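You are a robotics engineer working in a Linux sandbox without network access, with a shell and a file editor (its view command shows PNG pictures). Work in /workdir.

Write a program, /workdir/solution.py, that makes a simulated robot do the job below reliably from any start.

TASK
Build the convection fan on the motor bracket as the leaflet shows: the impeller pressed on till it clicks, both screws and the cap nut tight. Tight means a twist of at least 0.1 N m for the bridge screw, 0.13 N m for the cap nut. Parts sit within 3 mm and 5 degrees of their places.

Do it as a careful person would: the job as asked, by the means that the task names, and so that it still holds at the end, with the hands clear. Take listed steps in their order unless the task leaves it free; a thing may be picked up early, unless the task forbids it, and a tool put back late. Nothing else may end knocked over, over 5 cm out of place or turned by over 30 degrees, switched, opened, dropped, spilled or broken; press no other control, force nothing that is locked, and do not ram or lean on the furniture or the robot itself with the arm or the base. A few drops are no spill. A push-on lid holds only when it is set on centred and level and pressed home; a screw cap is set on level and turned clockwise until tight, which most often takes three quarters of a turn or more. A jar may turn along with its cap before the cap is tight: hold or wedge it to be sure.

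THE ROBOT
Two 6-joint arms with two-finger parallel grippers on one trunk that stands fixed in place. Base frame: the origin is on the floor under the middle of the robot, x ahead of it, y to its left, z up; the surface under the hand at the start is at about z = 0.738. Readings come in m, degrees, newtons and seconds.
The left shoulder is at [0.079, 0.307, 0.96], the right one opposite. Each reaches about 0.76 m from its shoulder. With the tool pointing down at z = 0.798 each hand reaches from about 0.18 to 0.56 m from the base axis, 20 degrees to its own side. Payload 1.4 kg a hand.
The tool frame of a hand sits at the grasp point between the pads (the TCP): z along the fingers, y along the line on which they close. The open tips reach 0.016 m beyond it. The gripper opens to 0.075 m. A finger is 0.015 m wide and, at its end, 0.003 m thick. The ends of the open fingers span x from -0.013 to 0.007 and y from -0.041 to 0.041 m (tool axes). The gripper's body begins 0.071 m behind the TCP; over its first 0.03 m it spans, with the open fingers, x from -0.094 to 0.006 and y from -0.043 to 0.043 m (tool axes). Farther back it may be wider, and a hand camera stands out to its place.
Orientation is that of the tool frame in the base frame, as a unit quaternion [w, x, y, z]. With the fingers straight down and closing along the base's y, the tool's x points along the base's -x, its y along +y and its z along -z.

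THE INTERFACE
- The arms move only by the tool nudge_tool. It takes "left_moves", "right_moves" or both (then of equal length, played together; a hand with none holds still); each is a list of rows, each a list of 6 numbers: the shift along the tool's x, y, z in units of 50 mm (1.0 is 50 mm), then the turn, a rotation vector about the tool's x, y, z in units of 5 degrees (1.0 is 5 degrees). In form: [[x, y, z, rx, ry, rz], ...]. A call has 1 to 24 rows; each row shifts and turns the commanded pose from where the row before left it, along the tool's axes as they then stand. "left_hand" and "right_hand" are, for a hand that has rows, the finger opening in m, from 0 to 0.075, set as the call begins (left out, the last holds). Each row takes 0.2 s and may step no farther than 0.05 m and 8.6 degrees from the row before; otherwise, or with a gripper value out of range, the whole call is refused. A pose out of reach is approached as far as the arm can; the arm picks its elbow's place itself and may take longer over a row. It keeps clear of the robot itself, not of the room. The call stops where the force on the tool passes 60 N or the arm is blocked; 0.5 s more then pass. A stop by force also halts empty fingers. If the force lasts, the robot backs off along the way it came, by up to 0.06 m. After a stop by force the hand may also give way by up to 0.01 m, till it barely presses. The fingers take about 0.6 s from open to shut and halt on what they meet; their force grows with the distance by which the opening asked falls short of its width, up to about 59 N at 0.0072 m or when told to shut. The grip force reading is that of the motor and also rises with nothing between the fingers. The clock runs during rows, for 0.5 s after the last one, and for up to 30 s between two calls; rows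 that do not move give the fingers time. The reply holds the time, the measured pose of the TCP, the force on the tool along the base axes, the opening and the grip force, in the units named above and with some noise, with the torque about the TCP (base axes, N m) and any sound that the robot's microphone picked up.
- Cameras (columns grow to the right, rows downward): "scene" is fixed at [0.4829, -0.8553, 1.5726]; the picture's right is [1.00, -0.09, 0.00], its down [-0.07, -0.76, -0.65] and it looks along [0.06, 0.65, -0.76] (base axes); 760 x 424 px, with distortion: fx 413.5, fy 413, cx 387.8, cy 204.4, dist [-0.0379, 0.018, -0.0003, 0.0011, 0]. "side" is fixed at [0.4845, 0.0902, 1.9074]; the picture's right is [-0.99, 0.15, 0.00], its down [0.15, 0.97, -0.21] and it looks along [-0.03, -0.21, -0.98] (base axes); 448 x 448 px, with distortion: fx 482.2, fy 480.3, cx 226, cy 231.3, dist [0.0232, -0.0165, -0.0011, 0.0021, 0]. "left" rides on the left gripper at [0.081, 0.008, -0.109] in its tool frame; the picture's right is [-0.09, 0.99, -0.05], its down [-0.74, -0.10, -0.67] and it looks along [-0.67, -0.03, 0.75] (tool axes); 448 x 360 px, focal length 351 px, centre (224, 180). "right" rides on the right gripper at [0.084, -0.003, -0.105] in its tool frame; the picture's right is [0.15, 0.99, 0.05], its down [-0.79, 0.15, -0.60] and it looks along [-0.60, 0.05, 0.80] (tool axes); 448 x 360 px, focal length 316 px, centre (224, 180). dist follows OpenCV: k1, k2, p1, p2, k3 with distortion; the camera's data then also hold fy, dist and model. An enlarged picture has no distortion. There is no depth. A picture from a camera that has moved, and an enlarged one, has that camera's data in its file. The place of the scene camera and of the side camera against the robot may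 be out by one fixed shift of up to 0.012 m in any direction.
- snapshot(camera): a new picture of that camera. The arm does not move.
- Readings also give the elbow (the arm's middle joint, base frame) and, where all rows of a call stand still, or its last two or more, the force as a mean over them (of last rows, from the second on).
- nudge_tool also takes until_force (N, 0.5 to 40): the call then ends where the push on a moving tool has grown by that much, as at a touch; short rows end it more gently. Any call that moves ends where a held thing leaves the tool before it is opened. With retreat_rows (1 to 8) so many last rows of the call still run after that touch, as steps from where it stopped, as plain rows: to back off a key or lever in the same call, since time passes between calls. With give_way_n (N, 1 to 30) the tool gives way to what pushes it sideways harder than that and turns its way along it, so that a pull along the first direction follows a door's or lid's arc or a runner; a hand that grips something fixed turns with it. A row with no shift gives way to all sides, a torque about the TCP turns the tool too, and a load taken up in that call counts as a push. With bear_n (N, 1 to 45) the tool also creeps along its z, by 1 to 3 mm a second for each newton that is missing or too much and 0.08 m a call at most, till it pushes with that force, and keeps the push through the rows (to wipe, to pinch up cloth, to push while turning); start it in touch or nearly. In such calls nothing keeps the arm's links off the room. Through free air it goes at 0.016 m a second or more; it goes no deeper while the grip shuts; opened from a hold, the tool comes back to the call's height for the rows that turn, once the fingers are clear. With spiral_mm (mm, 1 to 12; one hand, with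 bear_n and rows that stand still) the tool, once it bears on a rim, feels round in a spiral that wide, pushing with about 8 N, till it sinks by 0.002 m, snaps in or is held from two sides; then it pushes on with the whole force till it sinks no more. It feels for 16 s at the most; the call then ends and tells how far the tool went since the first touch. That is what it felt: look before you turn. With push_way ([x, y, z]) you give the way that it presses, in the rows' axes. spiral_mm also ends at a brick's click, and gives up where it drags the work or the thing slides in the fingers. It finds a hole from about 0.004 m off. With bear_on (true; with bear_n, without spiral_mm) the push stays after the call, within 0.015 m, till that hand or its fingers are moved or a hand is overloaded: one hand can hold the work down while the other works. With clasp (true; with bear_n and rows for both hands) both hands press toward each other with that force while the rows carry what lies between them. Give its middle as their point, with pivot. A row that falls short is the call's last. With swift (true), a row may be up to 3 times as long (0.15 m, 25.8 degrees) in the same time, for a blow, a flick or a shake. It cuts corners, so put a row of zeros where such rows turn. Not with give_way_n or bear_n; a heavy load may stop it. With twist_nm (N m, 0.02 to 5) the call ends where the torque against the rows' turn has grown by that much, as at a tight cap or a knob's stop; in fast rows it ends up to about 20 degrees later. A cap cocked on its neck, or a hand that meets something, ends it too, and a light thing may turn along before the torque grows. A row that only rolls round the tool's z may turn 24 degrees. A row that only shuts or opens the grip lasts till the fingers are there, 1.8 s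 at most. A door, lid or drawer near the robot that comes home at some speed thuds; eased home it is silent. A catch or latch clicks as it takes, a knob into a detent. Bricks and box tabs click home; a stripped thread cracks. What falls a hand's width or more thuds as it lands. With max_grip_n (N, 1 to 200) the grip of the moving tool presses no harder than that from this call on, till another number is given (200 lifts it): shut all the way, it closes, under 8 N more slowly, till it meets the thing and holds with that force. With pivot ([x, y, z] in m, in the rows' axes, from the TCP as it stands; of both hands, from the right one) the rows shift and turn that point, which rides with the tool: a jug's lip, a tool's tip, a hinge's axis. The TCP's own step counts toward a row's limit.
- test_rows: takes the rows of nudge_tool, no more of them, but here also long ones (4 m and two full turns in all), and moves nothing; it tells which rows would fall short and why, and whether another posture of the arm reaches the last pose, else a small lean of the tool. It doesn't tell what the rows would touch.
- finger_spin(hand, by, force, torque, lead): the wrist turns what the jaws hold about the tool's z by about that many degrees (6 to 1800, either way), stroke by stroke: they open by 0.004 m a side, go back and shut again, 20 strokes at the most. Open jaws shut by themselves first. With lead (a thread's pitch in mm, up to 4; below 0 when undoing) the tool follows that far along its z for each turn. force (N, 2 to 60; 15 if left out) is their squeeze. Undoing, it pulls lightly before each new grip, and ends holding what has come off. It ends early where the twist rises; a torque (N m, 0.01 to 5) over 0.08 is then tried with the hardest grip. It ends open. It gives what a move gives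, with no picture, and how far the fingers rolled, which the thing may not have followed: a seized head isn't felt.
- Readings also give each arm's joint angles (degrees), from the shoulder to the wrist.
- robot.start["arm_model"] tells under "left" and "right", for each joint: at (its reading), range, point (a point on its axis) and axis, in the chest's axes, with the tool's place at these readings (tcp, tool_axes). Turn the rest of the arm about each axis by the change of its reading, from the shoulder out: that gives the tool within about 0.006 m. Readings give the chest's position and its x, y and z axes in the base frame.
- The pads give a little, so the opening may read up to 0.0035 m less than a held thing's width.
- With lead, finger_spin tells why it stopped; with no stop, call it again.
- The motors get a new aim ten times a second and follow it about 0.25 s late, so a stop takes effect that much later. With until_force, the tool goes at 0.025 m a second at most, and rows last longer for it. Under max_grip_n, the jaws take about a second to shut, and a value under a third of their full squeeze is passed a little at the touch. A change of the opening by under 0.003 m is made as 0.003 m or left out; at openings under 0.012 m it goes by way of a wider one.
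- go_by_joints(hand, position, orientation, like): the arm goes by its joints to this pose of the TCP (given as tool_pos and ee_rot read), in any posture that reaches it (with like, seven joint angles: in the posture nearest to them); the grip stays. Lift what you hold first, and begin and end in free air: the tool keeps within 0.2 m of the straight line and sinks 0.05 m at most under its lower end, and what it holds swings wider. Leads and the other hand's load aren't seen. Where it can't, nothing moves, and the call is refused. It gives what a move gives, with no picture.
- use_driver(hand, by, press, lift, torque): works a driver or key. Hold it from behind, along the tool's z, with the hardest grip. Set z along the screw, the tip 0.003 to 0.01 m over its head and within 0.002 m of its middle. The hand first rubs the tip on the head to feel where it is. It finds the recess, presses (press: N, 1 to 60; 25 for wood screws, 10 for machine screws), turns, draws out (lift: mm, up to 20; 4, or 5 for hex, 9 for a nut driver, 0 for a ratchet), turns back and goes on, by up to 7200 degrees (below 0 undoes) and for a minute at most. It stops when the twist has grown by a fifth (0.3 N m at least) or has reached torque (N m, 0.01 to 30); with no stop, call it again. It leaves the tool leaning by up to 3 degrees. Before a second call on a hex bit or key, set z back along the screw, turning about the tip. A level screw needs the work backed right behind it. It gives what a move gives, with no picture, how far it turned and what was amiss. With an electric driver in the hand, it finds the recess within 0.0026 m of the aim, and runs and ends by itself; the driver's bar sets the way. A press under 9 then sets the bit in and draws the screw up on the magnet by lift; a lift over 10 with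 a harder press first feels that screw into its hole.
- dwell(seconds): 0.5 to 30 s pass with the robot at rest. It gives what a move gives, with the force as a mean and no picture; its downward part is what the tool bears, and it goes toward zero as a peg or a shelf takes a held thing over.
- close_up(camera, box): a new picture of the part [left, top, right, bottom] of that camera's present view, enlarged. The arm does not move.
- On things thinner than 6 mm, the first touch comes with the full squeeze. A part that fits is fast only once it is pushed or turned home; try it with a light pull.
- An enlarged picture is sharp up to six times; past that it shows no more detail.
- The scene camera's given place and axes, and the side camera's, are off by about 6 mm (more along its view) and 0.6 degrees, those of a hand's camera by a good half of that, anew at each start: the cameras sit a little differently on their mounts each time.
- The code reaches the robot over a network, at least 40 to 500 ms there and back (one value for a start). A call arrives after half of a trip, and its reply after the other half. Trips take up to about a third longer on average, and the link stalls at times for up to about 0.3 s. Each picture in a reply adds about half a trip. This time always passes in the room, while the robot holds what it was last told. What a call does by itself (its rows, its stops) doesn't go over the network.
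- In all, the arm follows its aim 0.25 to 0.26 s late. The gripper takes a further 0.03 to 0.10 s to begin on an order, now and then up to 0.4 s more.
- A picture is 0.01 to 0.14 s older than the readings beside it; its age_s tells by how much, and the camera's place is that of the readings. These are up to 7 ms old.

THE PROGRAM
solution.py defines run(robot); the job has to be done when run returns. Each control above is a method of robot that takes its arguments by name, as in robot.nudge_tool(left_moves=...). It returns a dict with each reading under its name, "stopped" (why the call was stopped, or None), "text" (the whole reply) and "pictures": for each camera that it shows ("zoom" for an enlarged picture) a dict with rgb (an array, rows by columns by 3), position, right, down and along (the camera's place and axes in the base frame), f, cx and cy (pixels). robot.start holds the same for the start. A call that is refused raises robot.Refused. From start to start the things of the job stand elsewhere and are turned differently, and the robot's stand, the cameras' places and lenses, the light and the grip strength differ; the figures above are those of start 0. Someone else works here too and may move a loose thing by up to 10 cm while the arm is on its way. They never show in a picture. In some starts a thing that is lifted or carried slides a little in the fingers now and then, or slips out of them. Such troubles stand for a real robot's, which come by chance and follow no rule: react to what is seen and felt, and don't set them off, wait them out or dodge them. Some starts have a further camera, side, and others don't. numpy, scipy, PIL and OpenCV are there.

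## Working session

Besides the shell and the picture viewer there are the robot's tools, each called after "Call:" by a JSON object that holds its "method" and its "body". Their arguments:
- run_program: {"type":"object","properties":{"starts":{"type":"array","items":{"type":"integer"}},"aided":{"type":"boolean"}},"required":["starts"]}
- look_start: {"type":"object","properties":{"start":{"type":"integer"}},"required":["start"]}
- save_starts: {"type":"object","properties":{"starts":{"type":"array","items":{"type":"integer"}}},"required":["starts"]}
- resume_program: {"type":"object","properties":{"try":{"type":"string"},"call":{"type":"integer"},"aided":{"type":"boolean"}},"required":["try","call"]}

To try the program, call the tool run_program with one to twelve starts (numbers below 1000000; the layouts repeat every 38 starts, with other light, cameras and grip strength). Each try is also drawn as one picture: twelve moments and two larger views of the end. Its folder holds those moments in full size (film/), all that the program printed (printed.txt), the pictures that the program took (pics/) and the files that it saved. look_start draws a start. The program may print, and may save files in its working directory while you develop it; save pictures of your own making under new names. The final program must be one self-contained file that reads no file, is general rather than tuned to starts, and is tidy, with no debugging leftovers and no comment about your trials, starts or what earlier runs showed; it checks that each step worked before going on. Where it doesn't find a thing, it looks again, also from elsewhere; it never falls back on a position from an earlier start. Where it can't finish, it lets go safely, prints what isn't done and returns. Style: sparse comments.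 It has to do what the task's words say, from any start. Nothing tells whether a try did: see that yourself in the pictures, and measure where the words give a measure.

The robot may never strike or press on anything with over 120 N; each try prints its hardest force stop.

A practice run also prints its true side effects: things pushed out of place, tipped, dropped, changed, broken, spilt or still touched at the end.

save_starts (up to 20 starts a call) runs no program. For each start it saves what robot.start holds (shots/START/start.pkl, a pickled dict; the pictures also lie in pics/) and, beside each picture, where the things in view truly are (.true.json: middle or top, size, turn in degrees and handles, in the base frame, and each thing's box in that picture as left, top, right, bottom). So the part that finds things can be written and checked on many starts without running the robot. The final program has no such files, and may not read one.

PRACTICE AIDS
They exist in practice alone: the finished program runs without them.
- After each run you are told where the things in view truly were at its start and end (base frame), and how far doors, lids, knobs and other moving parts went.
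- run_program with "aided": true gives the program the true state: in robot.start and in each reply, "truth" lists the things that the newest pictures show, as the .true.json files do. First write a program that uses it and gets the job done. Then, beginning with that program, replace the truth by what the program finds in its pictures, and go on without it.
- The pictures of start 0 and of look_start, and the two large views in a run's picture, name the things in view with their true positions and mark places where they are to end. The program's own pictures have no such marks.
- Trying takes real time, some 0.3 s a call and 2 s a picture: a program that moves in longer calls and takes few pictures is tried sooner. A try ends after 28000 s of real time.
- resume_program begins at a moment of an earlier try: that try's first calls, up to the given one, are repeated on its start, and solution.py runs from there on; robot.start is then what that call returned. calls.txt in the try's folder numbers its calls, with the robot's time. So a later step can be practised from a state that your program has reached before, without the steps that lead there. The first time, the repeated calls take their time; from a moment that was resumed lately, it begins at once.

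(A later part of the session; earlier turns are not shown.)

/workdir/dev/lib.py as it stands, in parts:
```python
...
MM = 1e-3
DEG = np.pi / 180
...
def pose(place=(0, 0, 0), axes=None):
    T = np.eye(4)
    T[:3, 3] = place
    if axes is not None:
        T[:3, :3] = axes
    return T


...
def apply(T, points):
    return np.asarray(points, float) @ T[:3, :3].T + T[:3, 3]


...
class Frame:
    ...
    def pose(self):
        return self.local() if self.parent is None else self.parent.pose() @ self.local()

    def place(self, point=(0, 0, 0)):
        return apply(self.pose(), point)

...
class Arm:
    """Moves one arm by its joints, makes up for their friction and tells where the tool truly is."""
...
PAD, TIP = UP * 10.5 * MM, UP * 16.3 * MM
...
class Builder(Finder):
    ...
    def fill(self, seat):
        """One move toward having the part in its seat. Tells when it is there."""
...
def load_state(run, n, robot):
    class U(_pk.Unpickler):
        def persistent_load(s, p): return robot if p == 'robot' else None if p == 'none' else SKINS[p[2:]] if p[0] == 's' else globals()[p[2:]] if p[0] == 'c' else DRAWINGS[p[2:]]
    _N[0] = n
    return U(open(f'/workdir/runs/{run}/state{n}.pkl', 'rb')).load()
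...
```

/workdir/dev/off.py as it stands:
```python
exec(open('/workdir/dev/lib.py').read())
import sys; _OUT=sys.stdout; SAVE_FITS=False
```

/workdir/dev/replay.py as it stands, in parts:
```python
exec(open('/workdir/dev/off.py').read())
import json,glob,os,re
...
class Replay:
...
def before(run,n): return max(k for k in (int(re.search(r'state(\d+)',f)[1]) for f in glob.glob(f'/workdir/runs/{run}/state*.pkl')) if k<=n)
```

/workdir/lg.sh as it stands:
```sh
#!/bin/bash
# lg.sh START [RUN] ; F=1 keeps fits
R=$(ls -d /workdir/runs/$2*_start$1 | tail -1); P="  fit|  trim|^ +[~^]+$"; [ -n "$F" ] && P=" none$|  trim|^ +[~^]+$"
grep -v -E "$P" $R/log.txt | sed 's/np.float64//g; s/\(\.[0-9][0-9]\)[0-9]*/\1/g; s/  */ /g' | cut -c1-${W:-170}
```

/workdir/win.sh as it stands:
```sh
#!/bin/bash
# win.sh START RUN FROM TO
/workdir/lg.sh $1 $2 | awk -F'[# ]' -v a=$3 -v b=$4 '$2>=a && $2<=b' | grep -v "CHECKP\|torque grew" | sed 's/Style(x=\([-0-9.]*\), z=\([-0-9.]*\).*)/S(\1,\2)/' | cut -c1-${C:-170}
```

```bash
cd /workdir; cp -r src src_039; for s in 2 3 4 5 6 7 8 9 13 16 18 19; do echo "== $s $(tail -1 runs/039_start$s/log.txt | cut -c1-60)"; ./lg.sh $s 039 | grep -E "TROUBLE|GAVE|DRAW" | cut -c1-130; done
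```

```text
== 2 #1361 real 5075.612465620041 cpu 209.802302307 MB 262
#835 TROUBLE the screw does not go on []
#894 TROUBLE the screw does not go on []
#946 TROUBLE the screw does not go on []
#1079 TROUBLE the fingers find nothing to turn []
== 3 #939 real 4505.167655944824 cpu 157.039551888 MB 251
== 4 #904 real 4049.3092873096466 cpu 146.621345286 MB 250
== 5 #769 real 2394.7332723140717 cpu 195.441121521 MB 234
#172 TROUBLE the long spacer is not where it should be [([319, -164, 748], 21.0, 0), ([382, 24, 748], 166.0, 0)]
#469 TROUBLE the screw is not where it should be [([468, 128, 744], 74.0, 76), ([394, 163, 807], 134.0, 48)]
#654 TROUBLE the fingers find nothing to turn []
#691 TROUBLE the screw is not where it should be [([468, 122, 744], 51.0, 76), ([391, 154, 799], -73.0, 0)]
#726 DRAW screw left [8. 0.] [17.5 30.31 0. ] 6.62 [([468, 122, 744], 51.0, 76), ([391, 154, 799], -73.0, 0)]
#742 TROUBLE the screw is not where it should be [([468, 125, 744], 77.0, 76), ([391, 154, 799], -73.0, 0)]
#748 DRAW screw left [-8. 0.] [-17.5 -30.31 0. ] 5.06 [([468, 125, 744], 77.0, 76), ([391, 154, 799], -73.0, 0)]
#766 TROUBLE the screw is not where it should be [([465, 120, 744], 32.0, 76), ([391, 154, 799], -73.0, 0)]
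#766 GAVE UP the screw is not where it should be Traceback (most recent call last):
== 6 #830 real 2816.0305399894714 cpu 183.302484923 MB 248
#173 TROUBLE the long spacer has moved []
#179 TROUBLE the long spacer cannot be made out between the fingers []
#214 TROUBLE the long spacer is not where it should be [([412, -67, 745], 59.0, 0), ([531, -596, 738], -126.0, 0)]
#223 TROUBLE the long spacer has moved [([526, -882, 767], -148.0, 0)]
#237 TROUBLE the long spacer is not where it should be [([412, -67, 745], 59.0, 0), ([404, -561, 767], 159.0, 0)]
#251 TROUBLE the long spacer has moved [([526, -882, 767], -148.0, 0)]
#254 TROUBLE the long spacer is not where it should be [([412, -67, 745], 59.0, 0), ([401, -559, 738], 159.0, 0)]
#398 TROUBLE the short spacer has moved []
#460 TROUBLE the short spacer does not go on []
#510 TROUBLE the short spacer has moved []
#600 TROUBLE the screw has moved []
#756 TROUBLE the fingers find nothing to turn []
#779 TROUBLE the right arm was stopped: out of reach []
#794 TROUBLE the right arm was stopped: out of reach []
#809 TROUBLE the right arm was stopped: out of reach []
#825 TROUBLE the right arm was stopped: out of reach []
#825 GAVE UP the right arm was stopped: out of reach Traceback (most recent call last):
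== 7 #1214 real 3570.69442987442 cpu 216.83868156 MB 257
#879 TROUBLE the right arm was stopped: stopped in row 8 (right hand): the held thing left the tool; the commanded pose is now the
#924 TROUBLE the washer has moved []
#995 TROUBLE the nut is not where it should be [([383, -117, 856], -15.0, 165)]
#1003 DRAW nut right [-8. 0.] [-17.5 -30.31 0. ] 1.92 [([383, -117, 856], -15.0, 165)]
#1022 TROUBLE the nut is not where it should be [([383, -117, 856], -15.0, 165)]
#1119 DRAW nut right [48. 0.] [ 0. -35. 0.] 3.79 [([383, -117, 856], -15.0, 165)]
#1126 TROUBLE the nut is not where it should be [([383, -117, 856], -15.0, 165)]
#1146 DRAW nut right [48. 0.] [-0. 35. 0.] 2.07 [([383, -117, 856], -15.0, 165)]
#1170 TROUBLE the grip on the nut missed []
#1183 TROUBLE the grip on the nut missed []
#1198 TROUBLE the grip on the nut missed []
#1211 TROUBLE the grip on the nut missed []
#1211 GAVE UP the grip on the nut missed Traceback (most recent call last):
== 8 #1168 real 4375.889562368393 cpu 213.675975302 MB 233
#393 TROUBLE the stator has slid in the fingers []
#597 TROUBLE the bridge is not home []
#982 TROUBLE the impeller has slid in the fingers []
== 9 #1127 real 5054.939928770065 cpu 213.113141614 MB 256
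#133 TROUBLE the short spacer is not where it should be [([386, 95, 739], 28.0, 0), ([476, 36, 739], -8.0, 0)]
#219 TROUBLE the long spacer has moved []
== 13 #652 real 1724.8288626670837 cpu 198.301854785 MB 247
#578 TROUBLE the right arm was stopped: out of reach []
#602 TROUBLE the right arm was stopped: out of reach []
#624 TROUBLE the right arm was stopped: out of reach []
#647 TROUBLE the right arm was stopped: out of reach []
#647 GAVE UP the right arm was stopped: out of reach Traceback (most recent call last):
== 16 #1235 real 4804.450436830521 cpu 197.607458734 MB 257
#161 DRAW collar right [ 48. -90.] [-30.31 -17.5 0. ] 13.63 [([716, -19, 737], 136.0, 0)]
#180 TROUBLE the collar is not where it should be [([716, -19, 737], 136.0, 0)]
#185 DRAW collar right [48. 90.] [-30.31 -17.5 0. ] 13.65 [([716, -19, 737], 136.0, 0)]
#205 DRAW collar right [48. 90.] [-30.31 -17.5 0. ] 13.33 [([716, -19, 737], 136.0, 0)]
#219 DRAW collar right [48. 90.] [-30.31 -17.5 0. ] 13.58 [([717, -19, 737], 136.0, 0)]
#229 DRAW collar right [ 48. -90.] [-30.31 -17.5 0. ] 13.64 [([717, -19, 737], 136.0, 0)]
#245 DRAW collar right [48. 90.] [-30.31 -17.5 0. ] 13.59 [([717, -19, 737], 136.0, 0)]
#257 DRAW collar right [ 48. -90.] [-30.31 -17.5 0. ] 13.61 [([718, -19, 737], 136.0, 0)]
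#277 TROUBLE the collar is not where it should be [([708, -23, 739], 114.0, 90)]
#284 DRAW collar right [ 48. -90.] [-35. -0. 0.] 13.51 [([708, -23, 739], 114.0, 90)]
#295 DRAW collar right [48. 0.] [-30.31 -17.5 0. ] 11.28 [([704, -27, 737], 90.0, 180)]
#301 TROUBLE the right arm cannot reach that far []
#302 DRAW collar right [ 48. -90.] [-30.31 -17.5 0. ] 12.79 [([704, -27, 737], 90.0, 180)]
#312 DRAW collar right [ 48. -90.] [-35. -0. 0.] 12.72 []
#330 TROUBLE the collar is not where it should be [([704, -27, 737], 90.0, 180)]
#337 DRAW collar right [48. 90.] [-30.31 -17.5 0. ] 13.07 [([704, -27, 737], 90.0, 180)]
#354 DRAW collar right [ 48. -90.] [-30.31 -17.5 0. ] 13.01 []
#535 TROUBLE the stator has slid in the fingers []
#1012 TROUBLE the collar is not where it should be [([696, -29, 739], 114.0, 90)]
#1038 TROUBLE the collar has slid in the fingers []
#1094 TROUBLE the washer has moved []
#1112 TROUBLE the washer has slid in the fingers []
== 18 #1353 real 5181.108281135559 cpu 224.044191931 MB 255
#722 TROUBLE the screw has slid in the fingers [([453, -431, 754], -92.0, 0)]
#794 TROUBLE the screw does not go on []
#849 TROUBLE the screw does not go on []
#909 TROUBLE the screw does not go on []
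#1069 TROUBLE the screw is not tight yet []
== 19 #1045 real 3336.114100456238 cpu 306.793685674 MB 253
#383 TROUBLE the screw has moved [([524, 177, 751], -93.0, 0)]
#386 TROUBLE the screw is not where it should be [([270, 284, 745], 114.0, 76)]
#493 TROUBLE the stator is not where it should be [([393, 146, 756], -179.0, 0)]
#513 TROUBLE the right arm was stopped: stopped in row 6 (right hand): the held thing left the tool; the commanded pose is now the
#527 TROUBLE the stator has moved []
#706 TROUBLE the grip on the screw missed []
#711 TROUBLE the screw is not where it should be [([270, 284, 745], 114.0, 76)]
#893 TROUBLE the screw has slid in the fingers []
#960 TROUBLE the fingers find nothing to turn [([544, 113, 748], -82.0, 0)]
#986 TROUBLE the fingers find nothing to turn [([544, 113, 748], -82.0, 0)]
#1012 TROUBLE the fingers find nothing to turn [([544, 113, 748], -82.0, 0)]
#1041 TROUBLE the fingers find nothing to turn [([544, 113, 748], -82.0, 0)]
#1041 GAVE UP the fingers find nothing to turn Traceback (most recent call last):
```

```bash
cd /workdir && C=260 ./win.sh 13 039 555 580; grep -a "REPLY" runs/039_start13/log.txt | tail -2 | cut -c1-700; C=230 ./win.sh 6 039 735 780;  grep -a "REPLY" runs/039_start6/log.txt | tail -1 | cut -c1-700
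```

```text
#555 slid 0.0 [-2.3 -0.02 0.56] [4.8, 1.5, 6.2] T(-25,-2,59 y167 t2)
#561 seated True [-25.89 0.23 55.92] [0.37 0.07] T(-26,-0,57 y156 t0)
#561 STEADY left ((-0.06), -0.04) [ 22.92 40. -90. ] 3.87 [ -34.11 25.09 72.51 -45.52 -16.29 -108.93]
#567 steady [-65.78 -46.58 9.42] [0.2, -1.1, 5.7] [([327, 49, 770], -134.0, 0)]
#567 TIGHTEN right 110.54 -9.45
#575 REPLY nudge_tool None ['right hand out of reach, approached as far as the arm can: row 9 (row 9: the arm would meet the other arm; short by 0.0 m and 8.0 degrees)']
#576 REFUSED it found no way there; nothing moved
#578 TROUBLE the right arm was stopped: out of reach []
#579 REFUSED it found no way there; nothing moved
#644   REPLY nudge_tool None ['right hand out of reach, approached as far as the arm can: row 10 (row 10: the arm would meet the other arm; short by 0.0 m and 5.0 degrees)']
#648   REPLY nudge_tool None ['the left forearm leant on something, up to 13 N']
#737 stroke True 94 3.67 [-25.28 0.25 65.81] 10.0 0.23 T(-26,0,53 y11 t0) 24.0 [([418, -93, 759], -79.0, 0)]
#740 stroke True 94 3.94 [-26.11 1.46 65.78] 9.7 0.27 T(-25,-0,53 y-90 t0) 24.0 [([419, -92, 759], -79.0, 0)]
#743 stroke True 95 4.2 [-22.26 -4.87 65.81] 9.5 0.05 T(-25,-0,52 y168 t0) 22.0 [([419, -92, 759], -79.0, 0)]
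#747 stroke True 96 4.46 [-26.72 2.14 66.08] 9.7 0.04 T(-25,-0,52 y64 t0) 23.0 [([419, -92, 759], -79.0, 0)]
#750 stroke True 94 4.73 [-31.08 8.55 65.93] 8.0 0.16 T(-25,-0,52 y-36 t0) 23.0 [([419, -92, 759], -79.0, 0)]
#753 stroke True 93 4.99 [-21.98 -0.02 65.45] 9.2 0.37 T(-25,0,51 y-136 t0) 9.0 [([406, -103, 759], -92.0, 0)]
#756 stroke True 96 5.25 [-25.05 4.59 65.44] 0.0 0.03 T(-26,-0,51 y-138 t0) 9.0 [([406, -104, 759], -93.0, 0)]
#756 TROUBLE the fingers find nothing to turn []
#769 shifted bracket False
#769 STEADY left ((-0.06), -0.04) [ 0. 40. -90.] 0.76 [-40.3 39.68 39.66 -29.18 6.45 -85.8 ]
#775 steady [-67.82 -45.1 10.72] [0.1, -1.0, 6.0] [([406, -104, 759], -93.0, 0)]
#775 TIGHTEN right 144.36 32.36
#776 REPLY nudge_tool None ['the left forearm leant on something, up to 9 N']
#777 REPLY nudge_tool None ['right hand out of reach, approached as far as the arm can: row 2 (row 2: the arm would meet the other arm; short by 0.00 m and 0.0 degrees)',
#779 TROUBLE the right arm was stopped: out of reach []
#823   REPLY nudge_tool None ['right hand out of reach, approached as far as the arm can: row 1 (row 1: the arm would meet the other arm; short by 0.006 m and 0.0 degrees)', 'the left forearm leant on something, up to 8 N']
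```

```bash
cd /workdir && for s in 2 3 4 5 6 7 8 9 13 16 18 19; do echo "== $s"; grep -a -E "^#[0-9]+ (steady|TIGHTEN|tight)" runs/039_start$s/log.txt | cut -c1-110 | sed -E 's/([0-9]\.[0-9])[0-9]+/\1/g' | head -6; done;  C=200 ./win.sh 19 039 938 962
```

```text
== 2
#634 steady [-69.8  43.2   9.1] [0.4, -0.3, 6.2] [([407, -115, 770], -61.0, 0)]
#634 TIGHTEN right 138.2 58.2
#725 tight True True [-25.9   0.2  50.6] T(-26,-1,52 y-45 t0)
#997 steady [-68.3  46.5   8.5] [-1.4, 0.0, 4.9] [([408, -115, 770], -62.0, 0)]
#997 TIGHTEN right -4.8 -92.8
#1090 steady [-66.0  46.9   9.9] [-1.1, -0.4, 4.5] [([407, -116, 770], -63.0, 0)]
== 3
#453 steady [-67.8  43.2    8.7] [1.9, -2.7, 7.1] [([436, -148, 765], 102.0, 0)]
#453 TIGHTEN right -16.0 -96.0
#549 tight True True [-25.8   0.3  51.1 ] T(-27,-0,51 y-108 t0)
#620 steady [67.3 45.7  9.8] [0.4, 0.3, 4.8] [([436, -147, 765], 102.0, 0)]
#620 TIGHTEN right 133.8 45.8
#714 tight True True [26.2   0.0 50.6] T(26,1,52 y61 t0)
== 4
#450 steady [-70.6  43.1   9.7] [-2.0, -0.3, 5.6] [([387, -140, 764], -64.0, 0)]
#450 TIGHTEN right 138.4 58.4
#541 tight True True [-26.3   -0.0  52.1] T(-25,0,52 y-177 t0)
#597 steady [-69.2  43.3   7.7] [0.0, -2.2, 4.1] [([386, -140, 764], -64.0, 0)]
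#597 TIGHTEN right -5.2 -93.2
#680 tight True True [25.9 -0.4 50.8 ] T(25,-0,52 y-74 t0)
== 5
#585 steady [-67.4  45.5   8.6] [0.0, 0.5, 7.7] [([381, 138, 769], -117.0, 0)]
#585 TIGHTEN left 90.0 2.0
#680 steady [ 67.9 -43.5  11.0] [0.3, -1.5, 5.4] [([368, 166, 769], 152.0, 0)]
#680 TIGHTEN left 94.2 6.2
== 6
#686 steady [-68.9 -45.7   9.2 ] [0.7, 0.2, 6.0] [([417, -93, 759], -79.0, 0)]
#686 TIGHTEN right 145.4 41.4
#775 steady [-67.8 -45.1   10.7] [0.1, -1.0, 6.0] [([406, -104, 759], -93.0, 0)]
#775 TIGHTEN right 144.3 32.3
#790 steady [-67.1 -45.4  10.3] [-0.3, 1.4, 6.5] [([406, -104, 759], -93.0, 0)]
#790 TIGHTEN right 144.3 32.3
== 7
#602 steady [-68.1  42.7   9.1] [-0.1, -0.9, 9.9] [([412, -112, 777], 119.0, 0)]
#602 TIGHTEN right -5.3 -93.3
#682 tight True True [-26.1   0.4  52.4] T(-26,-0,51 y-112 t0)
#721 steady [67.6  42.5 10.6] [0.7, -0.5, 5.9] [([412, -112, 777], 119.0, 0)]
#721 TIGHTEN right 137.5 57.5
#812 tight True True [26.1 -0.0 51.0] T(26,-1,51 y-83 t0)
== 8
#671 steady [-68.7  45.6   7.6] [1.9, 1.6, 8.2] [([424, 103, 777], -128.0, 0)]
#671 TIGHTEN left 86.0 -9.9
#748 tight True True [-26.0   0.0  50.5] T(-26,1,52 y120 t0)
#789 steady [ 67.6 -44.7   9.2] [0.9, -0.2, 5.5] [([423, 103, 777], -129.0, 0)]
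#789 TIGHTEN left -72.3 -144.3
#893 tight True True [26.1  0.2 51.  ] T(27,-0,52 y157 t0)
== 9
#500 steady [-69.3 -45.0   9.0] [0.9, 1.2, 6.2] [([408, 74, 762], 58.0, 0)]
#500 TIGHTEN left -66.0 -146.0
#591 tight True True [-26.0   0.0  51.0] T(-26,0,52 y-107 t0)
#629 steady [-70.2 -43.6   8.5] [-1.0, 0.6, 5.2] [([408, 74, 762], 58.0, 0)]
#629 TIGHTEN left 84.7 -3.2
#712 tight True True [26.1  0.0 50.4] T(26,1,52 y-107 t0)
== 13
#567 steady [-65.7 -46.5   9.4] [0.2, -1.1, 5.7] [([327, 49, 770], -134.0, 0)]
#567 TIGHTEN right 110.5 -9.4
#591 steady [-65.0 -46.6   8.7] [0.8, -1.4, 4.7] [([327, 49, 770], -134.0, 0)]
#591 TIGHTEN right 102.6 -9.3
#614 steady [-66.2 -45.2   8.7] [1.5, -1.9, 4.6] [([327, 49, 770], -135.0, 0)]
#614 TIGHTEN right 102.9 -9.0
== 16
#746 steady [-65.2 -46.8   8.1] [0.7, -1.0, 5.5] [([427, -108, 760], -62.0, 0)]
#746 TIGHTEN right 139.6 59.6
#840 tight True True [-26.3  -0.1  51.3] T(-26,0,52 y76 t0)
#894 steady [-68.4  43.3   7.6] [0.3, -0.8, 4.0] [([429, -107, 760], -62.0, 0)]
#894 TIGHTEN right -2.8 -90.8
#977 tight True True [25.8 -0.2  50.6] T(26,-0,51 y-11 t0)
== 18
#614 steady [-68.1  45.0   9.4] [-0.5, -0.5, 6.4] []
#614 TIGHTEN right 135.7 55.7
#708 tight True True [-26.1   0.0  50.0] T?
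#963 steady [-66.1  47.2    9.2] [1.3, -0.5, 5.0] [([380, -134, 777], -63.0, 0)]
#963 TIGHTEN right 1.1 -94.8
#1069 tight True False [26.1 -0.2 51.0] T(25,-1,51 y-127 t0)
== 19
#755 steady [-67.8  50.8   5.  ] [1.1, 0.0, 5.1] [([315, -21, 770], -42.0, 0)]
#755 TIGHTEN right 159.0 79.0
#849 tight True True [-25.9   0.1  50.7] T(-26,1,52 y-106 t0)
#923 steady [ 67.5 -45.1  10.0] [-1.2, 1.7, 4.6] [([315, -21, 770], -42.0, 0)]
#923 TIGHTEN left 17.9 -102.0
#972 steady [ 68.8 -44.3   9.7 ] [-0.9, 0.7, 5.2] [([315, -20, 770], -42.0, 0)]
#938 stroke True 107 0.9 [27.27 3.41 64.39] 9.5 0.03 T(26,-1,56 y37 t0) 2.0 [([315, -20, 770], -42.0, 0)]
#941 stroke True 107 1.19 [27.2 3.22 64.16] 9.5 0.05 T(26,-1,56 y-83 t0) 2.0 [([315, -20, 770], -42.0, 0)]
#945 stroke True 107 1.49 [26.93 3.7 65.09] 9.0 0.05 T(26,-1,55 y158 t0) 2.0 [([315, -20, 770], -42.0, 0)]
#948 stroke True 107 1.79 [27.4 3.29 64.78] 9.2 0.03 T(26,-1,55 y39 t0) 2.0 [([315, -20, 770], -42.0, 0)]
#951 stroke True 107 2.09 [27.34 2.8 64.16] 9.0 0.02 T(26,-1,55 y-78 t0) 2.0 [([315, -20, 770], -42.0, 0)]
#954 stroke True 107 2.38 [27.26 2.89 64.15] 9.0 0.03 T(26,-1,54 y164 t0) 2.0 [([315, -20, 770], -42.0, 0)]
#958 REPLY nudge_tool stopped in row 6 (left hand): the held thing left the tool; the commanded pose is now the measured one ['stopped in row 6 (left hand): the held thin
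#960 stroke False 12 2.42 [30.44 -1.71 66.33] 0.0 -0.01 T(27,0,54 y155 t0) 2.0 [([315, -20, 770], -42.0, 0)]
#960 TROUBLE the fingers find nothing to turn [([544, 113, 748], -82.0, 0)]
```

```bash
cd /workdir && for a in "5 585 655" "2 997 1080" "6 686 737" "19 972 990" "18 963 1069"; do set -- $a; echo "== $1"; C=200 ./win.sh $1 039 $2 $3 | tail -${N:-11} | cut -c1-140; done; grep -a -h "leant" runs/039_start*/log.txt | sed -E 's/.*(the [a-z ]+ leant[^0-9]*)[0-9]+.*/\1/' | sort | uniq -c; grep -a -c leant runs/039_start*/log.txt
```

```text
== 5
#625 stroke True 78 2.43 [-25.08 0.56 64.9 ] 9.9 0.25 T(-27,-0,53 y-147 t0) -57.0 [([380, 137, 769], -117.0, 0)]
#628 stroke True 80 2.65 [-22.54 -3.93 64.74] 9.9 0.14 T(-27,-0,53 y128 t0) -55.0 [([380, 137, 769], -117.0, 0)]
#632 stroke True 80 2.87 [-24.44 -0.73 64.77] 9.8 0.21 T(-27,-0,52 y41 t0) -53.0 [([380, 137, 769], -117.0, 0)]
#635 stroke True 81 3.1 [-22.8 -3.59 64.96] 9.8 0.09 T(-26,-1,52 y-45 t0) -53.0 [([380, 137, 769], -117.0, 0)]
#638 stroke True 79 3.32 [-24.04 -1.41 64.62] 9.8 0.06 T(-26,-1,52 y-131 t0) -53.0 [([380, 137, 769], -117.0, 0)]
#641 stroke True 80 3.54 [-24.48 -0.62 64.44] 9.8 0.12 T(-26,-1,52 y143 t0) -53.0 [([380, 137, 769], -117.0, 0)]
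#645 stroke True 79 3.76 [-23.52 -1.91 64.36] 9.8 0.25 T(-26,-1,51 y58 t0) -52.0 [([380, 137, 769], -117.0, 0)]
#648 stroke True 79 3.97 [-39.54 -5.78 64.61] 9.2 0.54 T(-25,-0,51 y-20 t0) -90.0 [([372, 168, 769], -155.0, 0)]
#651 stroke True 78 4.19 [-38.66 0.24 65.09] 9.1 0.5 T(-25,-0,51 y-94 t0) -160.0 [([383, 194, 769], 131.0, 0)]
#654 stroke True 80 4.41 [-28.1 3.22 64.65] 0.0 0.01 T(-26,-0,51 y-73 t0) -137.0 [([368, 166, 769], 152.0, 0)]
#654 TROUBLE the fingers find nothing to turn []
== 2
#1053 stroke True 81 3.6 [22.85 1.53 65.71] 9.2 0.02 T(26,-0,53 y7 t0) 78.0 [([408, -115, 770], -62.0, 0)]
#1057 stroke True 82 3.83 [24.23 0.9 65.42] 9.2 0.07 T(26,0,53 y-80 t0) 78.0 [([408, -115, 770], -63.0, 0)]
#1060 stroke True 82 4.06 [23.32 1.36 65.42] 9.2 0.04 T(26,0,53 y-168 t0) 78.0 [([408, -115, 770], -63.0, 0)]
#1063 stroke True 81 4.28 [24.4 0.5 65.63] 9.2 0.04 T(26,0,52 y106 t0) 78.0 [([408, -115, 770], -63.0, 0)]
#1066 stroke True 81 4.51 [22.56 1.71 65.5 ] 9.2 0.02 T(26,0,52 y19 t0) 78.0 [([408, -115, 770], -63.0, 0)]
#1070 stroke True 82 4.73 [24.46 0.4 65.53] 9.2 0.08 T(26,0,52 y-67 t0) 78.0 [([408, -115, 770], -63.0, 0)]
#1073 stroke True 80 4.96 [20.19 3.1 65.35] 9.2 0.14 T(25,-1,52 y-151 t0) 78.0 [([408, -115, 770], -63.0, 0)]
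#1076 stroke True 80 5.18 [25.39 -0.06 66.06] 9.2 0.2 T(26,0,52 y140 t0) 78.0 [([407, -115, 770], -63.0, 0)]
#1079 stroke True 81 5.4 [17.83 4.64 66.37] 4.3 0.11 T(25,-1,52 y139 t0) 78.0 [([408, -115, 770], -63.0, 0)]
#1079 TROUBLE the fingers find nothing to turn []
#1080 REPLY go_by_joints stopped (right hand): the held thing left the tool; the commanded pose is now the measured one ['stopped (right han
== 6
#704 stroke True 94 1.05 [-26.55 2.16 65.94] 9.7 0.26 T(-26,0,56 y-50 t0) 24.0 [([418, -93, 759], -79.0, 0)]
#708 stroke True 95 1.31 [-26.64 1.31 65.68] 9.5 0.16 T(-26,0,55 y-152 t0) 24.0 [([418, -93, 759], -79.0, 0)]
#711 stroke True 96 1.58 [-25.75 -0.02 65.68] 10.0 0.18 T(-26,0,55 y105 t0) 24.0 [([418, -93, 759], -79.0, 0)]
#714 stroke True 94 1.84 [-24.29 -2.03 65.83] 9.7 0.08 T(-26,0,55 y6 t0) 24.0 [([418, -93, 759], -79.0, 0)]
#717 stroke True 95 2.1 [-25.55 0.84 65.86] 9.7 0.2 T(-26,0,54 y-96 t0) 24.0 [([418, -93, 759], -79.0, 0)]
#721 stroke True 95 2.37 [-27.16 2.42 65.63] 10.0 0.2 T(-26,0,54 y161 t0) 24.0 [([418, -93, 759], -79.0, 0)]
#724 stroke True 94 2.63 [-27.35 2.47 65.9 ] 9.5 0.22 T(-25,-0,54 y59 t0) 24.0 [([418, -92, 759], -79.0, 0)]
#727 stroke True 95 2.89 [-26.51 1.43 66.01] 10.0 0.18 T(-25,-0,54 y-44 t0) 24.0 [([418, -92, 759], -79.0, 0)]
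#730 stroke True 95 3.15 [-25.71 0.22 65.96] 9.7 0.11 T(-25,-0,53 y-145 t0) 25.0 [([418, -92, 759], -79.0, 0)]
#734 stroke True 94 3.41 [-26.99 2.12 66.39] 9.7 0.11 T(-26,0,53 y113 t0) 24.0 [([418, -93, 759], -79.0, 0)]
#737 stroke True 94 3.67 [-25.28 0.25 65.81] 10.0 0.23 T(-26,0,53 y11 t0) 24.0 [([418, -93, 759], -79.0, 0)]
== 19
#972 steady [ 68.88 -44.35 9.7 ] [-0.9, 0.7, 5.2] [([315, -20, 770], -42.0, 0)]
#972 TIGHTEN left 18.05 -101.94
#976 shifted screw False
#981 stroke True 107 2.71 [26.84 4.02 64.01] 9.0 0.04 T(27,0,54 y40 t0) -1.0 [([315, -20, 770], -42.0, 0)]
#984 REPLY nudge_tool stopped in row 6 (left hand): the held thing left the tool; the commanded pose is now the measured one ['stopped in ro
#986 stroke False 15 2.76 [28.1 0.92 65.97] 0.0 -0.03 T(27,0,54 y39 t0) -1.0 [([315, -20, 770], -42.0, 0)]
#986 TROUBLE the fingers find nothing to turn [([544, 113, 748], -82.0, 0)]
== 18
#1039 stroke True 87 5.38 [24.32 1.11 65.34] 9.1 0.0 T(25,-1,51 y-122 t0) 72.0 [([380, -134, 777], -63.0, 0)]
#1042 stroke True 88 5.62 [24.05 1.46 65.43] 9.1 0.02 T(25,-1,51 y-122 t0) 72.0 [([380, -134, 777], -63.0, 0)]
#1045 stroke True 88 5.86 [23.7 1.32 65.27] 9.1 0.04 T(25,-1,51 y-123 t0) 72.0 [([380, -134, 777], -63.0, 0)]
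#1049 stroke True 88 6.11 [23.74 1.71 65.44] 9.1 0.02 T(25,-1,51 y-124 t0) 72.0 [([380, -134, 777], -63.0, 0)]
#1052 stroke True 88 6.35 [23.6 1.62 65.52] 9.1 0.02 T(25,-1,51 y-125 t0) 72.0 [([380, -134, 777], -63.0, 0)]
#1055 stroke True 88 6.59 [23.77 1.3 65.25] 9.0 -0.01 T(25,-1,51 y-125 t0) 72.0 [([380, -134, 777], -63.0, 0)]
#1058 stroke True 87 6.84 [23.7 1.44 65.34] 9.0 0.05 T(25,-1,51 y-126 t0) 72.0 [([380, -134, 777], -63.0, 0)]
#1062 stroke True 87 7.08 [24.17 1.34 65.55] 9.0 0.02 T(25,-1,51 y-126 t0) 72.0 [([380, -134, 777], -63.0, 0)]
#1065 stroke True 87 7.32 [24.18 1.31 65.34] 9.0 0.03 T(25,-1,51 y-127 t0) 72.0 [([380, -134, 777], -63.0, 0)]
#1069 tight True False [26.13 -0.23 51.07] T(25,-1,51 y-127 t0)
#1069 TROUBLE the screw is not tight yet []
     13 the left forearm leant on something, up to 
runs/039_start13/log.txt:4
runs/039_start16/log.txt:0
runs/039_start18/log.txt:0
runs/039_start19/log.txt:0
runs/039_start2/log.txt:0
runs/039_start3/log.txt:0
runs/039_start4/log.txt:0
runs/039_start5/log.txt:0
runs/039_start6/log.txt:9
runs/039_start7/log.txt:0
runs/039_start8/log.txt:0
runs/039_start9/log.txt:0
```

```bash
cd /workdir; cat dev/st.py; for a in "13 038 640 680" "6 038 590 612"; do set -- $a; C=200 ./win.sh $1 $2 $3 $4 | grep stroke | tail -7 | cut -c1-130; done; echo; ./lg.sh 18 039 | grep -E "stroke" | awk '{n=substr($1,2)+0; if (n<1200) printf "%s ", ($10 ~ /^T/ ? $9 : ($11 ~ /^T/ ? $10 : ($12 ~ /^T/ ? $11 : $12)))} END {print ""}'; ls runs/039_start6/film | head -20
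```

```text
import pickle,sys,numpy as np
np.set_printoptions(suppress=True,precision=2,linewidth=200)
C,F=pickle.load(open(f'runs/{sys.argv[1]}/log.pkl','rb'))
a,b=int(sys.argv[2]),int(sys.argv[3]); s=sys.argv[4]
for n,name,kw,r in C:
    if a<=n<=b:
        print(n,name,{k:(v if 'moves' not in k else len(v)) for k,v in kw.items() if k not in('position','orientation')},'t',r['t'],(r['stopped'] or '')[:20],r[s+'_contact_force'],r[s+'_wrist_torque'],r[s+'_grip_width'],r[s+'_grasp_force'],r[s+'_joint angles'],r[s+'_tool_pos'])
        if len(sys.argv)>5 and 'twist_nm' in kw: print(np.array(kw[s+'_moves'])[:8]*[50,50,50,5,5,5])
#592 stroke True 94 5.52 [-23.14 -0.37 62.83] 0.0 0.04 T(-25,-0,52 y-85 t1) -91.0 [([396, -93, 758], 168.0, 2)]

0.03 0.04 0.09 0.04 0.07 0.06 0.04 0.05 0.04 0.05 0.05 0.05 0.0 0.05 0.03 0.04 0.06 0.04 0.02 0.03 0.11 0.08 0.14 0.19 0.11 0.17 0.07 0.09 0.08 0.04 0.09 0.05 0.03 0.06 0.04 -0.01 0.08 0.07 0.06 0.0 0.05 0.05 0.04 0.05 0.06 0.16 0.05 0.0 0.02 0.04 0.02 0.02 -0.01 0.05 0.02 0.03 0.07 0.02 0.06 0.04 0.08 0.07 0.12 
00_0s.png
01_46s.png
02_87s.png
03_158s.png
04_274s.png
05_377s.png
06_582s.png
07_761s.png
08_943s.png
09_1161s.png
10_1359s.png
11_1535s.png
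```

```bash
cd /workdir && cp dev/lib.py dev/lib039.py && cat > /tmp/t5.py <<'E'
src=open('/workdir/dev/replay.py').read().replace("exec(open('/workdir/dev/off.py').read())","exec(open('/workdir/dev/lib039.py').read()); import sys; SAVE_FITS=False")
exec(src); _OUT=open('/dev/null','w')
s,a,b=map(int,sys.argv[1:4]); run=f'039_start{s}'
B=load_state(run,before(run,a),Replay(run,b)); seat=next(x for x in B.seats if not x.done)
_read=Arm.read
def read(self,r):
    _read(self,r); n=_N[0]
    if n>=a and not self.busy:
        T=self.pose(); br=B.mounted['bracket']; p=apply(inv(T),br.place([seat.place[0],0,.0655]))/MM
        kw=B.robot.C[n][2]
        print(n,B.robot.C[n][1][:5],len(kw.get(self.side+'_moves',[])),f'q6 {self.q[5]/DEG:5.0f} w {self.width/MM:4.1f} tq {self.torque:5.2f} screw',np.round(p,1),'tip',np.round(apply(inv(br.pose())@T,TIP)/MM,1),'F',r[self.side+'_contact_force'],'tilt',np.round(T[:2,2]/DEG,1))
Arm.read=read
try: B.fill(seat)
except (End,Trouble): pass
E
python3 /tmp/t5.py 6 700 722; python3 /tmp/t5.py 6 738 756;  python3 /tmp/t5.py 19 946 960; ./lg.sh 13 038 | grep stroke | head -21 | tail -7 | cut -c1-120;  ./lg.sh 6 038 | grep stroke | head -21 | tail -6 | cut -c1-120
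```

```text
700 nudge 14 q6  -101 w 19.8 tq -0.02 screw [-1.4  1.1 17.8] tip [-25.8   1.7  67. ] F [1.7, 1.9, 0.2] tilt [0.3 0.3]
701 nudge 17 q6    -8 w  9.7 tq  0.28 screw [ 1.5  0.7 16.8] tip [-26.3   1.6  66. ] F [-1.1, -0.8, 0.1] tilt [0.2 0.4]
702 nudge 2 q6    -7 w 19.8 tq -0.04 screw [ 3.1 -1.4 18. ] tip [-28.9   1.8  67.2] F [-0.2, 1.3, 2.0] tilt [0.2 0.8]
703 nudge 14 q6  -101 w 19.8 tq -0.02 screw [-0.8  0.2 17.5] tip [-25.5   0.7  66.7] F [0.6, 2.0, 1.9] tilt [0.3 0.3]
704 nudge 17 q6    -7 w  9.7 tq  0.26 screw [ 2.1  0.8 16.7] tip [-26.5   2.2  65.9] F [-2.7, -1.7, 0.9] tilt [0.3 0.3]
705 go_by 0 q6    -6 w  9.7 tq -0.02 screw [ 3.3 -0.5 17.8] tip [-28.2   2.4  67.1] F [-1.0, 0.6, -1.3] tilt [0.5 0.5]
706 nudge 2 q6    -6 w 19.8 tq  0.02 screw [ 4.  -2.5 18.1] tip [-30.2   1.9  67.4] F [0.7, 0.3, 0.9] tilt [0.3 0.9]
707 nudge 14 q6  -101 w 19.8 tq -0.04 screw [-2.   0.5 17.7] tip [-24.8   1.7  67. ] F [1.4, 2.1, 0.5] tilt [0.4 0.2]
708 nudge 17 q6    -7 w  9.5 tq  0.16 screw [ 1.5  0.2 16.5] tip [-26.6   1.3  65.7] F [-2.0, -3.2, 1.6] tilt [-0.1  0.4]
709 nudge 2 q6    -6 w 19.5 tq -0.07 screw [ 3.  -0.4 18. ] tip [-27.9   2.3  67.2] F [-0.4, 1.1, 1.4] tilt [-0.   0.6]
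710 nudge 14 q6  -102 w 19.5 tq -0.03 screw [-4.2  0.8 17.8] tip [-23.5   3.4  67. ] F [1.6, 2.0, 1.2] tilt [ 0.6 -0. ]
711 nudge 17 q6    -6 w 10.0 tq  0.18 screw [-0.1  0.2 16.5] tip [-25.8  -0.   65.7] F [-1.1, -2.1, 1.8] tilt [-0.2  0.4]
712 nudge 2 q6    -6 w 19.8 tq -0.03 screw [ 0.8 -2.1 17.9] tip [-28.2  -0.5  67.1] F [-0.2, -0.2, 0.8] tilt [-0.4  0.8]
713 nudge 14 q6  -101 w 20.0 tq  0.01 screw [-5.5  0.1 17.8] tip [-22.    3.8  67.1] F [3.6, 1.0, 1.0] tilt [ 1.  -0.3]
714 nudge 17 q6    -7 w  9.7 tq  0.08 screw [-2.6  0.3 16.6] tip [-24.3  -2.   65.8] F [-1.9, -2.2, 1.3] tilt [-0.5 -0.1]
715 nudge 2 q6    -6 w 19.8 tq -0.02 screw [-2.1  0.1 18. ] tip [-24.8  -1.7  67.2] F [-0.5, -0.4, 0.4] tilt [-0.4 -0.1]
716 nudge 14 q6  -102 w 19.8 tq -0.05 screw [-3.4  0.9 17.4] tip [-24.2   3.   66.6] F [1.8, 1.2, 2.0] tilt [0.3 0.3]
717 nudge 17 q6    -8 w  9.7 tq  0.20 screw [ 0.4  0.8 16.7] tip [-25.6   0.8  65.9] F [-1.6, -2.6, 1.1] tilt [-0.2  0.1]
718 go_by 0 q6    -6 w  9.7 tq -0.08 screw [ 1.2  0.  17.6] tip [-26.6   1.   66.8] F [0.0, 0.2, -1.2] tilt [-0.1  0.1]
719 nudge 2 q6    -6 w 19.8 tq -0.02 screw [ 1.3 -1.6 18.2] tip [-28.    0.2  67.4] F [-0.3, 0.5, 1.9] tilt [-0.4  0.5]
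720 nudge 14 q6  -102 w 19.8 tq  0.00 screw [-1.5  0.6 17.8] tip [-25.3   1.4  67.1] F [0.6, 1.3, 0.8] tilt [0.5 0.2]
721 nudge 17 q6    -7 w 10.0 tq  0.20 screw [ 2.7  0.4 16.4] tip [-27.2   2.4  65.6] F [-1.4, -1.3, 1.5] tilt [0.2 0.5]
722 nudge 2 q6    -6 w 19.8 tq -0.05 screw [ 4.  -1.1 17.8] tip [-29.1   2.7  67.1] F [0.3, 1.6, 2.4] tilt [0.3 0.7]
738 nudge 2 q6    -6 w 19.8 tq -0.04 screw [ 0.7 -0.2 17.9] tip [-26.5   0.5  67.2] F [-0.4, 0.8, 1.0] tilt [0.  0.3]
739 nudge 14 q6  -102 w 19.8 tq -0.03 screw [-3.7  1.5 17.7] tip [-24.3   3.6  66.9] F [2.0, 1.1, -0.7] tilt [0.6 0.1]
740 nudge 17 q6    -8 w  9.7 tq  0.27 screw [ 1.3  0.7 16.6] tip [-26.1   1.5  65.8] F [-0.2, -0.5, 1.7] tilt [-0.   0.4]
741 nudge 2 q6    -6 w 19.5 tq -0.03 screw [ 2.1 -2.  17.9] tip [-28.8   0.6  67.2] F [-1.3, 1.3, 1.1] tilt [-0.3  1. ]
742 nudge 14 q6  -101 w 19.8 tq -0.05 screw [-9.9 -1.6 17.6] tip [-17.6   5.5  67.1] F [2.5, 0.4, 0.2] tilt [ 1.4 -0.8]
743 nudge 17 q6    -7 w  9.5 tq  0.05 screw [-6.1  0.5 16.5] tip [-22.3  -4.9  65.8] F [-2.7, -1.2, 0.8] tilt [-1.1 -0.6]
744 go_by 0 q6    -5 w  9.5 tq -0.05 screw [-5.7 -0.5 17.6] tip [-23.5  -5.1  66.9] F [-0.5, 1.7, 0.4] tilt [-1.1 -0.7]
745 nudge 2 q6    -5 w 20.5 tq -0.01 screw [-5.6  0.1 18.1] tip [-23.   -4.7  67.4] F [0.5, 0.6, 0.4] tilt [-1.  -0.6]
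746 nudge 14 q6  -101 w 20.5 tq -0.05 screw [-1.5 -0.1 17.6] tip [-24.8   1.   66.8] F [2.0, 1.4, 1.5] tilt [0.5 0.1]
747 nudge 17 q6    -5 w  9.7 tq  0.04 screw [ 2.2  0.5 16.9] tip [-26.7   2.1  66.1] F [-1.5, -1.0, 0.4] tilt [0.1 0.2]
748 nudge 2 q6    -5 w 19.8 tq -0.01 screw [ 3.  -0.1 17.9] tip [-27.6   2.5  67.2] F [0.0, 0.3, -0.2] tilt [0.2 0.2]
749 nudge 14 q6  -101 w 19.8 tq  0.00 screw [ 5.5  0.7 17.5] tip [-30.5  -3.2  66.9] F [-0.5, 1.9, 1.4] tilt [-0.9  0.9]
750 nudge 17 q6    -7 w  8.0 tq  0.16 screw [ 9.9  0.5 16.3] tip [-31.1   8.5  65.9] F [-1.6, -1.4, 1.8] tilt [1.6 1.5]
751 nudge 2 q6    -6 w 20.0 tq -0.02 screw [10.2 -1.  17.3] tip [-32.3   8.   66.9] F [-1.3, 0.6, 0.4] tilt [1.5 1.5]
752 nudge 14 q6  -101 w 20.0 tq -0.06 screw [ 3.7  0.7 17.2] tip [-29.2  -2.   66.4] F [-0.8, 2.0, 2.3] tilt [-0.2  0.4]
753 nudge 17 q6    -8 w  9.2 tq  0.37 screw [-2.3  3.3 16.2] tip [-22.   -0.   65.5] F [-2.4, -2.8, 2.0] tilt [-0.3 -0.3]
754 nudge 2 q6    -7 w 20.3 tq  0.00 screw [-2.1  3.6 17.2] tip [-21.8   0.2  66.4] F [-0.4, 0.5, 0.6] tilt [-0.3 -0.2]
755 nudge 14 q6  -102 w 20.5 tq -0.02 screw [ 6.8 -2.6 16.8] tip [-29.   -6.5  66.2] F [-0.8, 1.7, 2.3] tilt [-1.5  0.5]
756 nudge 17 q6    -6 w  0.0 tq  0.03 screw [ 3.3  3.3 16.1] tip [-25.    4.6  65.4] F [-0.5, -1.6, 1.9] tilt [ 0.9 -0.1]
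946 nudge 2 q6    46 w 19.9 tq -0.03 screw [-3.9 -2.7 15.1] tip [26.2  4.8 64.4] F [-1.7, 2.3, -0.7] tilt [0.6 0.6]
947 nudge 18 q6   -61 w 19.9 tq  0.00 screw [-1.4 -2.  14.6] tip [23.6 -0.2 63.8] F [2.8, -2.2, -0.2] tilt [-0.5  0.3]
948 nudge 19 q6    46 w  9.2 tq  0.03 screw [-2.  -2.9 15.5] tip [27.4  3.3 64.8] F [2.2, -1.8, -0.5] tilt [0.5 0.2]
949 nudge 2 q6    46 w 20.2 tq -0.04 screw [-3.  -2.7 15.2] tip [26.7  4.  64.4] F [0.4, 1.0, -0.5] tilt [0.5 0.5]
950 nudge 18 q6   -61 w 20.2 tq  0.00 screw [-0.8 -1.5 14.6] tip [24.2  0.1 63.8] F [2.7, -1.4, -0.6] tilt [-0.3  0.2]
951 nudge 19 q6    46 w  9.0 tq  0.02 screw [-1.6 -2.6 14.9] tip [27.3  2.8 64.2] F [0.7, -0.9, -0.2] tilt [0.2 0.1]
952 nudge 2 q6    47 w 19.9 tq -0.05 screw [-2.  -3.  15.5] tip [27.5  3.3 64.7] F [0.2, 0.8, -0.5] tilt [0.3 0.2]
953 nudge 18 q6   -61 w 19.9 tq -0.02 screw [-1.3 -0.3 15. ] tip [25.  -0.9 64.2] F [2.5, -2.5, 0.2] tilt [-0.3  0.3]
954 nudge 19 q6    46 w  9.0 tq  0.03 screw [-1.8 -2.6 14.9] tip [27.3  2.9 64.2] F [1.1, -1.2, 0.1] tilt [0.2 0.2]
955 go_by 0 q6    47 w  9.0 tq -0.04 screw [-2.5 -3.  14.5] tip [27.3  3.8 63.7] F [1.2, 0.4, 0.7] tilt [0.2 0.4]
956 nudge 2 q6    47 w 20.2 tq -0.02 screw [-2.6 -3.  14.5] tip [27.2  3.9 63.7] F [-0.4, 0.0, 0.1] tilt [0.3 0.4]
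957 nudge 18 q6   -61 w 20.2 tq -0.01 screw [-1.8 -1.5 15.5] tip [23.8 -0.7 64.7] F [0.7, -2.6, -1.2] tilt [-0.3  0.2]
958 nudge 19 q6   -49 w  0.0 tq  0.00 screw [ 1.9  4.2 17. ] tip [30.3 -1.6 66.2] F [0.5, 0.2, 0.5] tilt [-0.1 -0.8]
959 go_by 0 q6   -49 w  0.0 tq -0.01 screw [ 1.9  4.4 17.1] tip [30.4 -1.7 66.3] F [0.9, -1.0, -0.3] tilt [-0.1 -0.8]
#613 stroke True 107 4.48 [-26.07 -2.09 65.58] 9.4 0.02 T(-25,0,52 y-172 t0) 79.0 [([328, 50, 770], -133.0, 0)]
#616 stroke True 106 4.78 [-27.68 0.57 64.49] 9.4 0.19 T(-26,0,51 y70 t0) 79.0 [([327, 49, 770], -133.0, 0)]
#620 stroke True 106 5.08 [-25.55 -1.23 64.7 ] 9.2 0.18 T(-26,0,51 y3 t0) 79.0 [([327, 49, 770], -133.0, 0)]
#623 stroke True 106 5.37 [-20.22 0.28 65.04] 9.0 0.11 T(-27,-1,51 y-67 t0) 12.0 [([316, 72, 770], 159.0, 0)]
#626 stroke True 107 5.67 [-23.31 1.79 62.59] 0.0 -0.01 T(-26,-0,51 y-76 t0) 4.0 [([316, 58, 770], 150.0, 0)]
#781 stroke True 73 0.2 [-25.42 -0.43 64.68] 0.0 0.05 T(26,-46,7 y136 t0) 4.0 [([316, 58, 770], 150.0, 0)]
#811 stroke True 73 0.41 [-24.33 0.97 64.22] 0.0 0.03 T(26,-46,7 y136 t0) 4.0 [([316, 58, 770], 150.0, 0)]
#575 stroke True 95 4.21 [-26.03 0.48 64.64] 10.0 0.15 T(-25,-0,52 y-46 t0) 26.0 [([421, -95, 759], -84.0, 0)]
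#579 stroke True 94 4.47 [-25.42 0.48 64.56] 9.7 0.17 T(-25,-0,52 y-147 t0) 26.0 [([421, -95, 759], -84.0, 0)]
#582 stroke True 95 4.73 [-25.61 0.59 64.58] 9.7 0.08 T(-26,0,52 y110 t0) 26.0 [([421, -96, 759], -83.0, 0)]
#585 stroke True 94 5.0 [-24.76 -1.2 64.52] 10.0 0.15 T(-26,-0,51 y10 t0) 6.0 [([412, -94, 759], -104.0, 0)]
#588 stroke True 94 5.26 [-26.99 1.71 63.51] 9.5 0.12 T(-25,1,52 y-93 t2) -91.0 [([395, -60, 758], 160.0, 2)]
#592 stroke True 94 5.52 [-23.14 -0.37 62.83] 0.0 0.04 T(-25,-0,52 y-85 t1) -91.0 [([396, -93, 758], 168.0, 2)]
```

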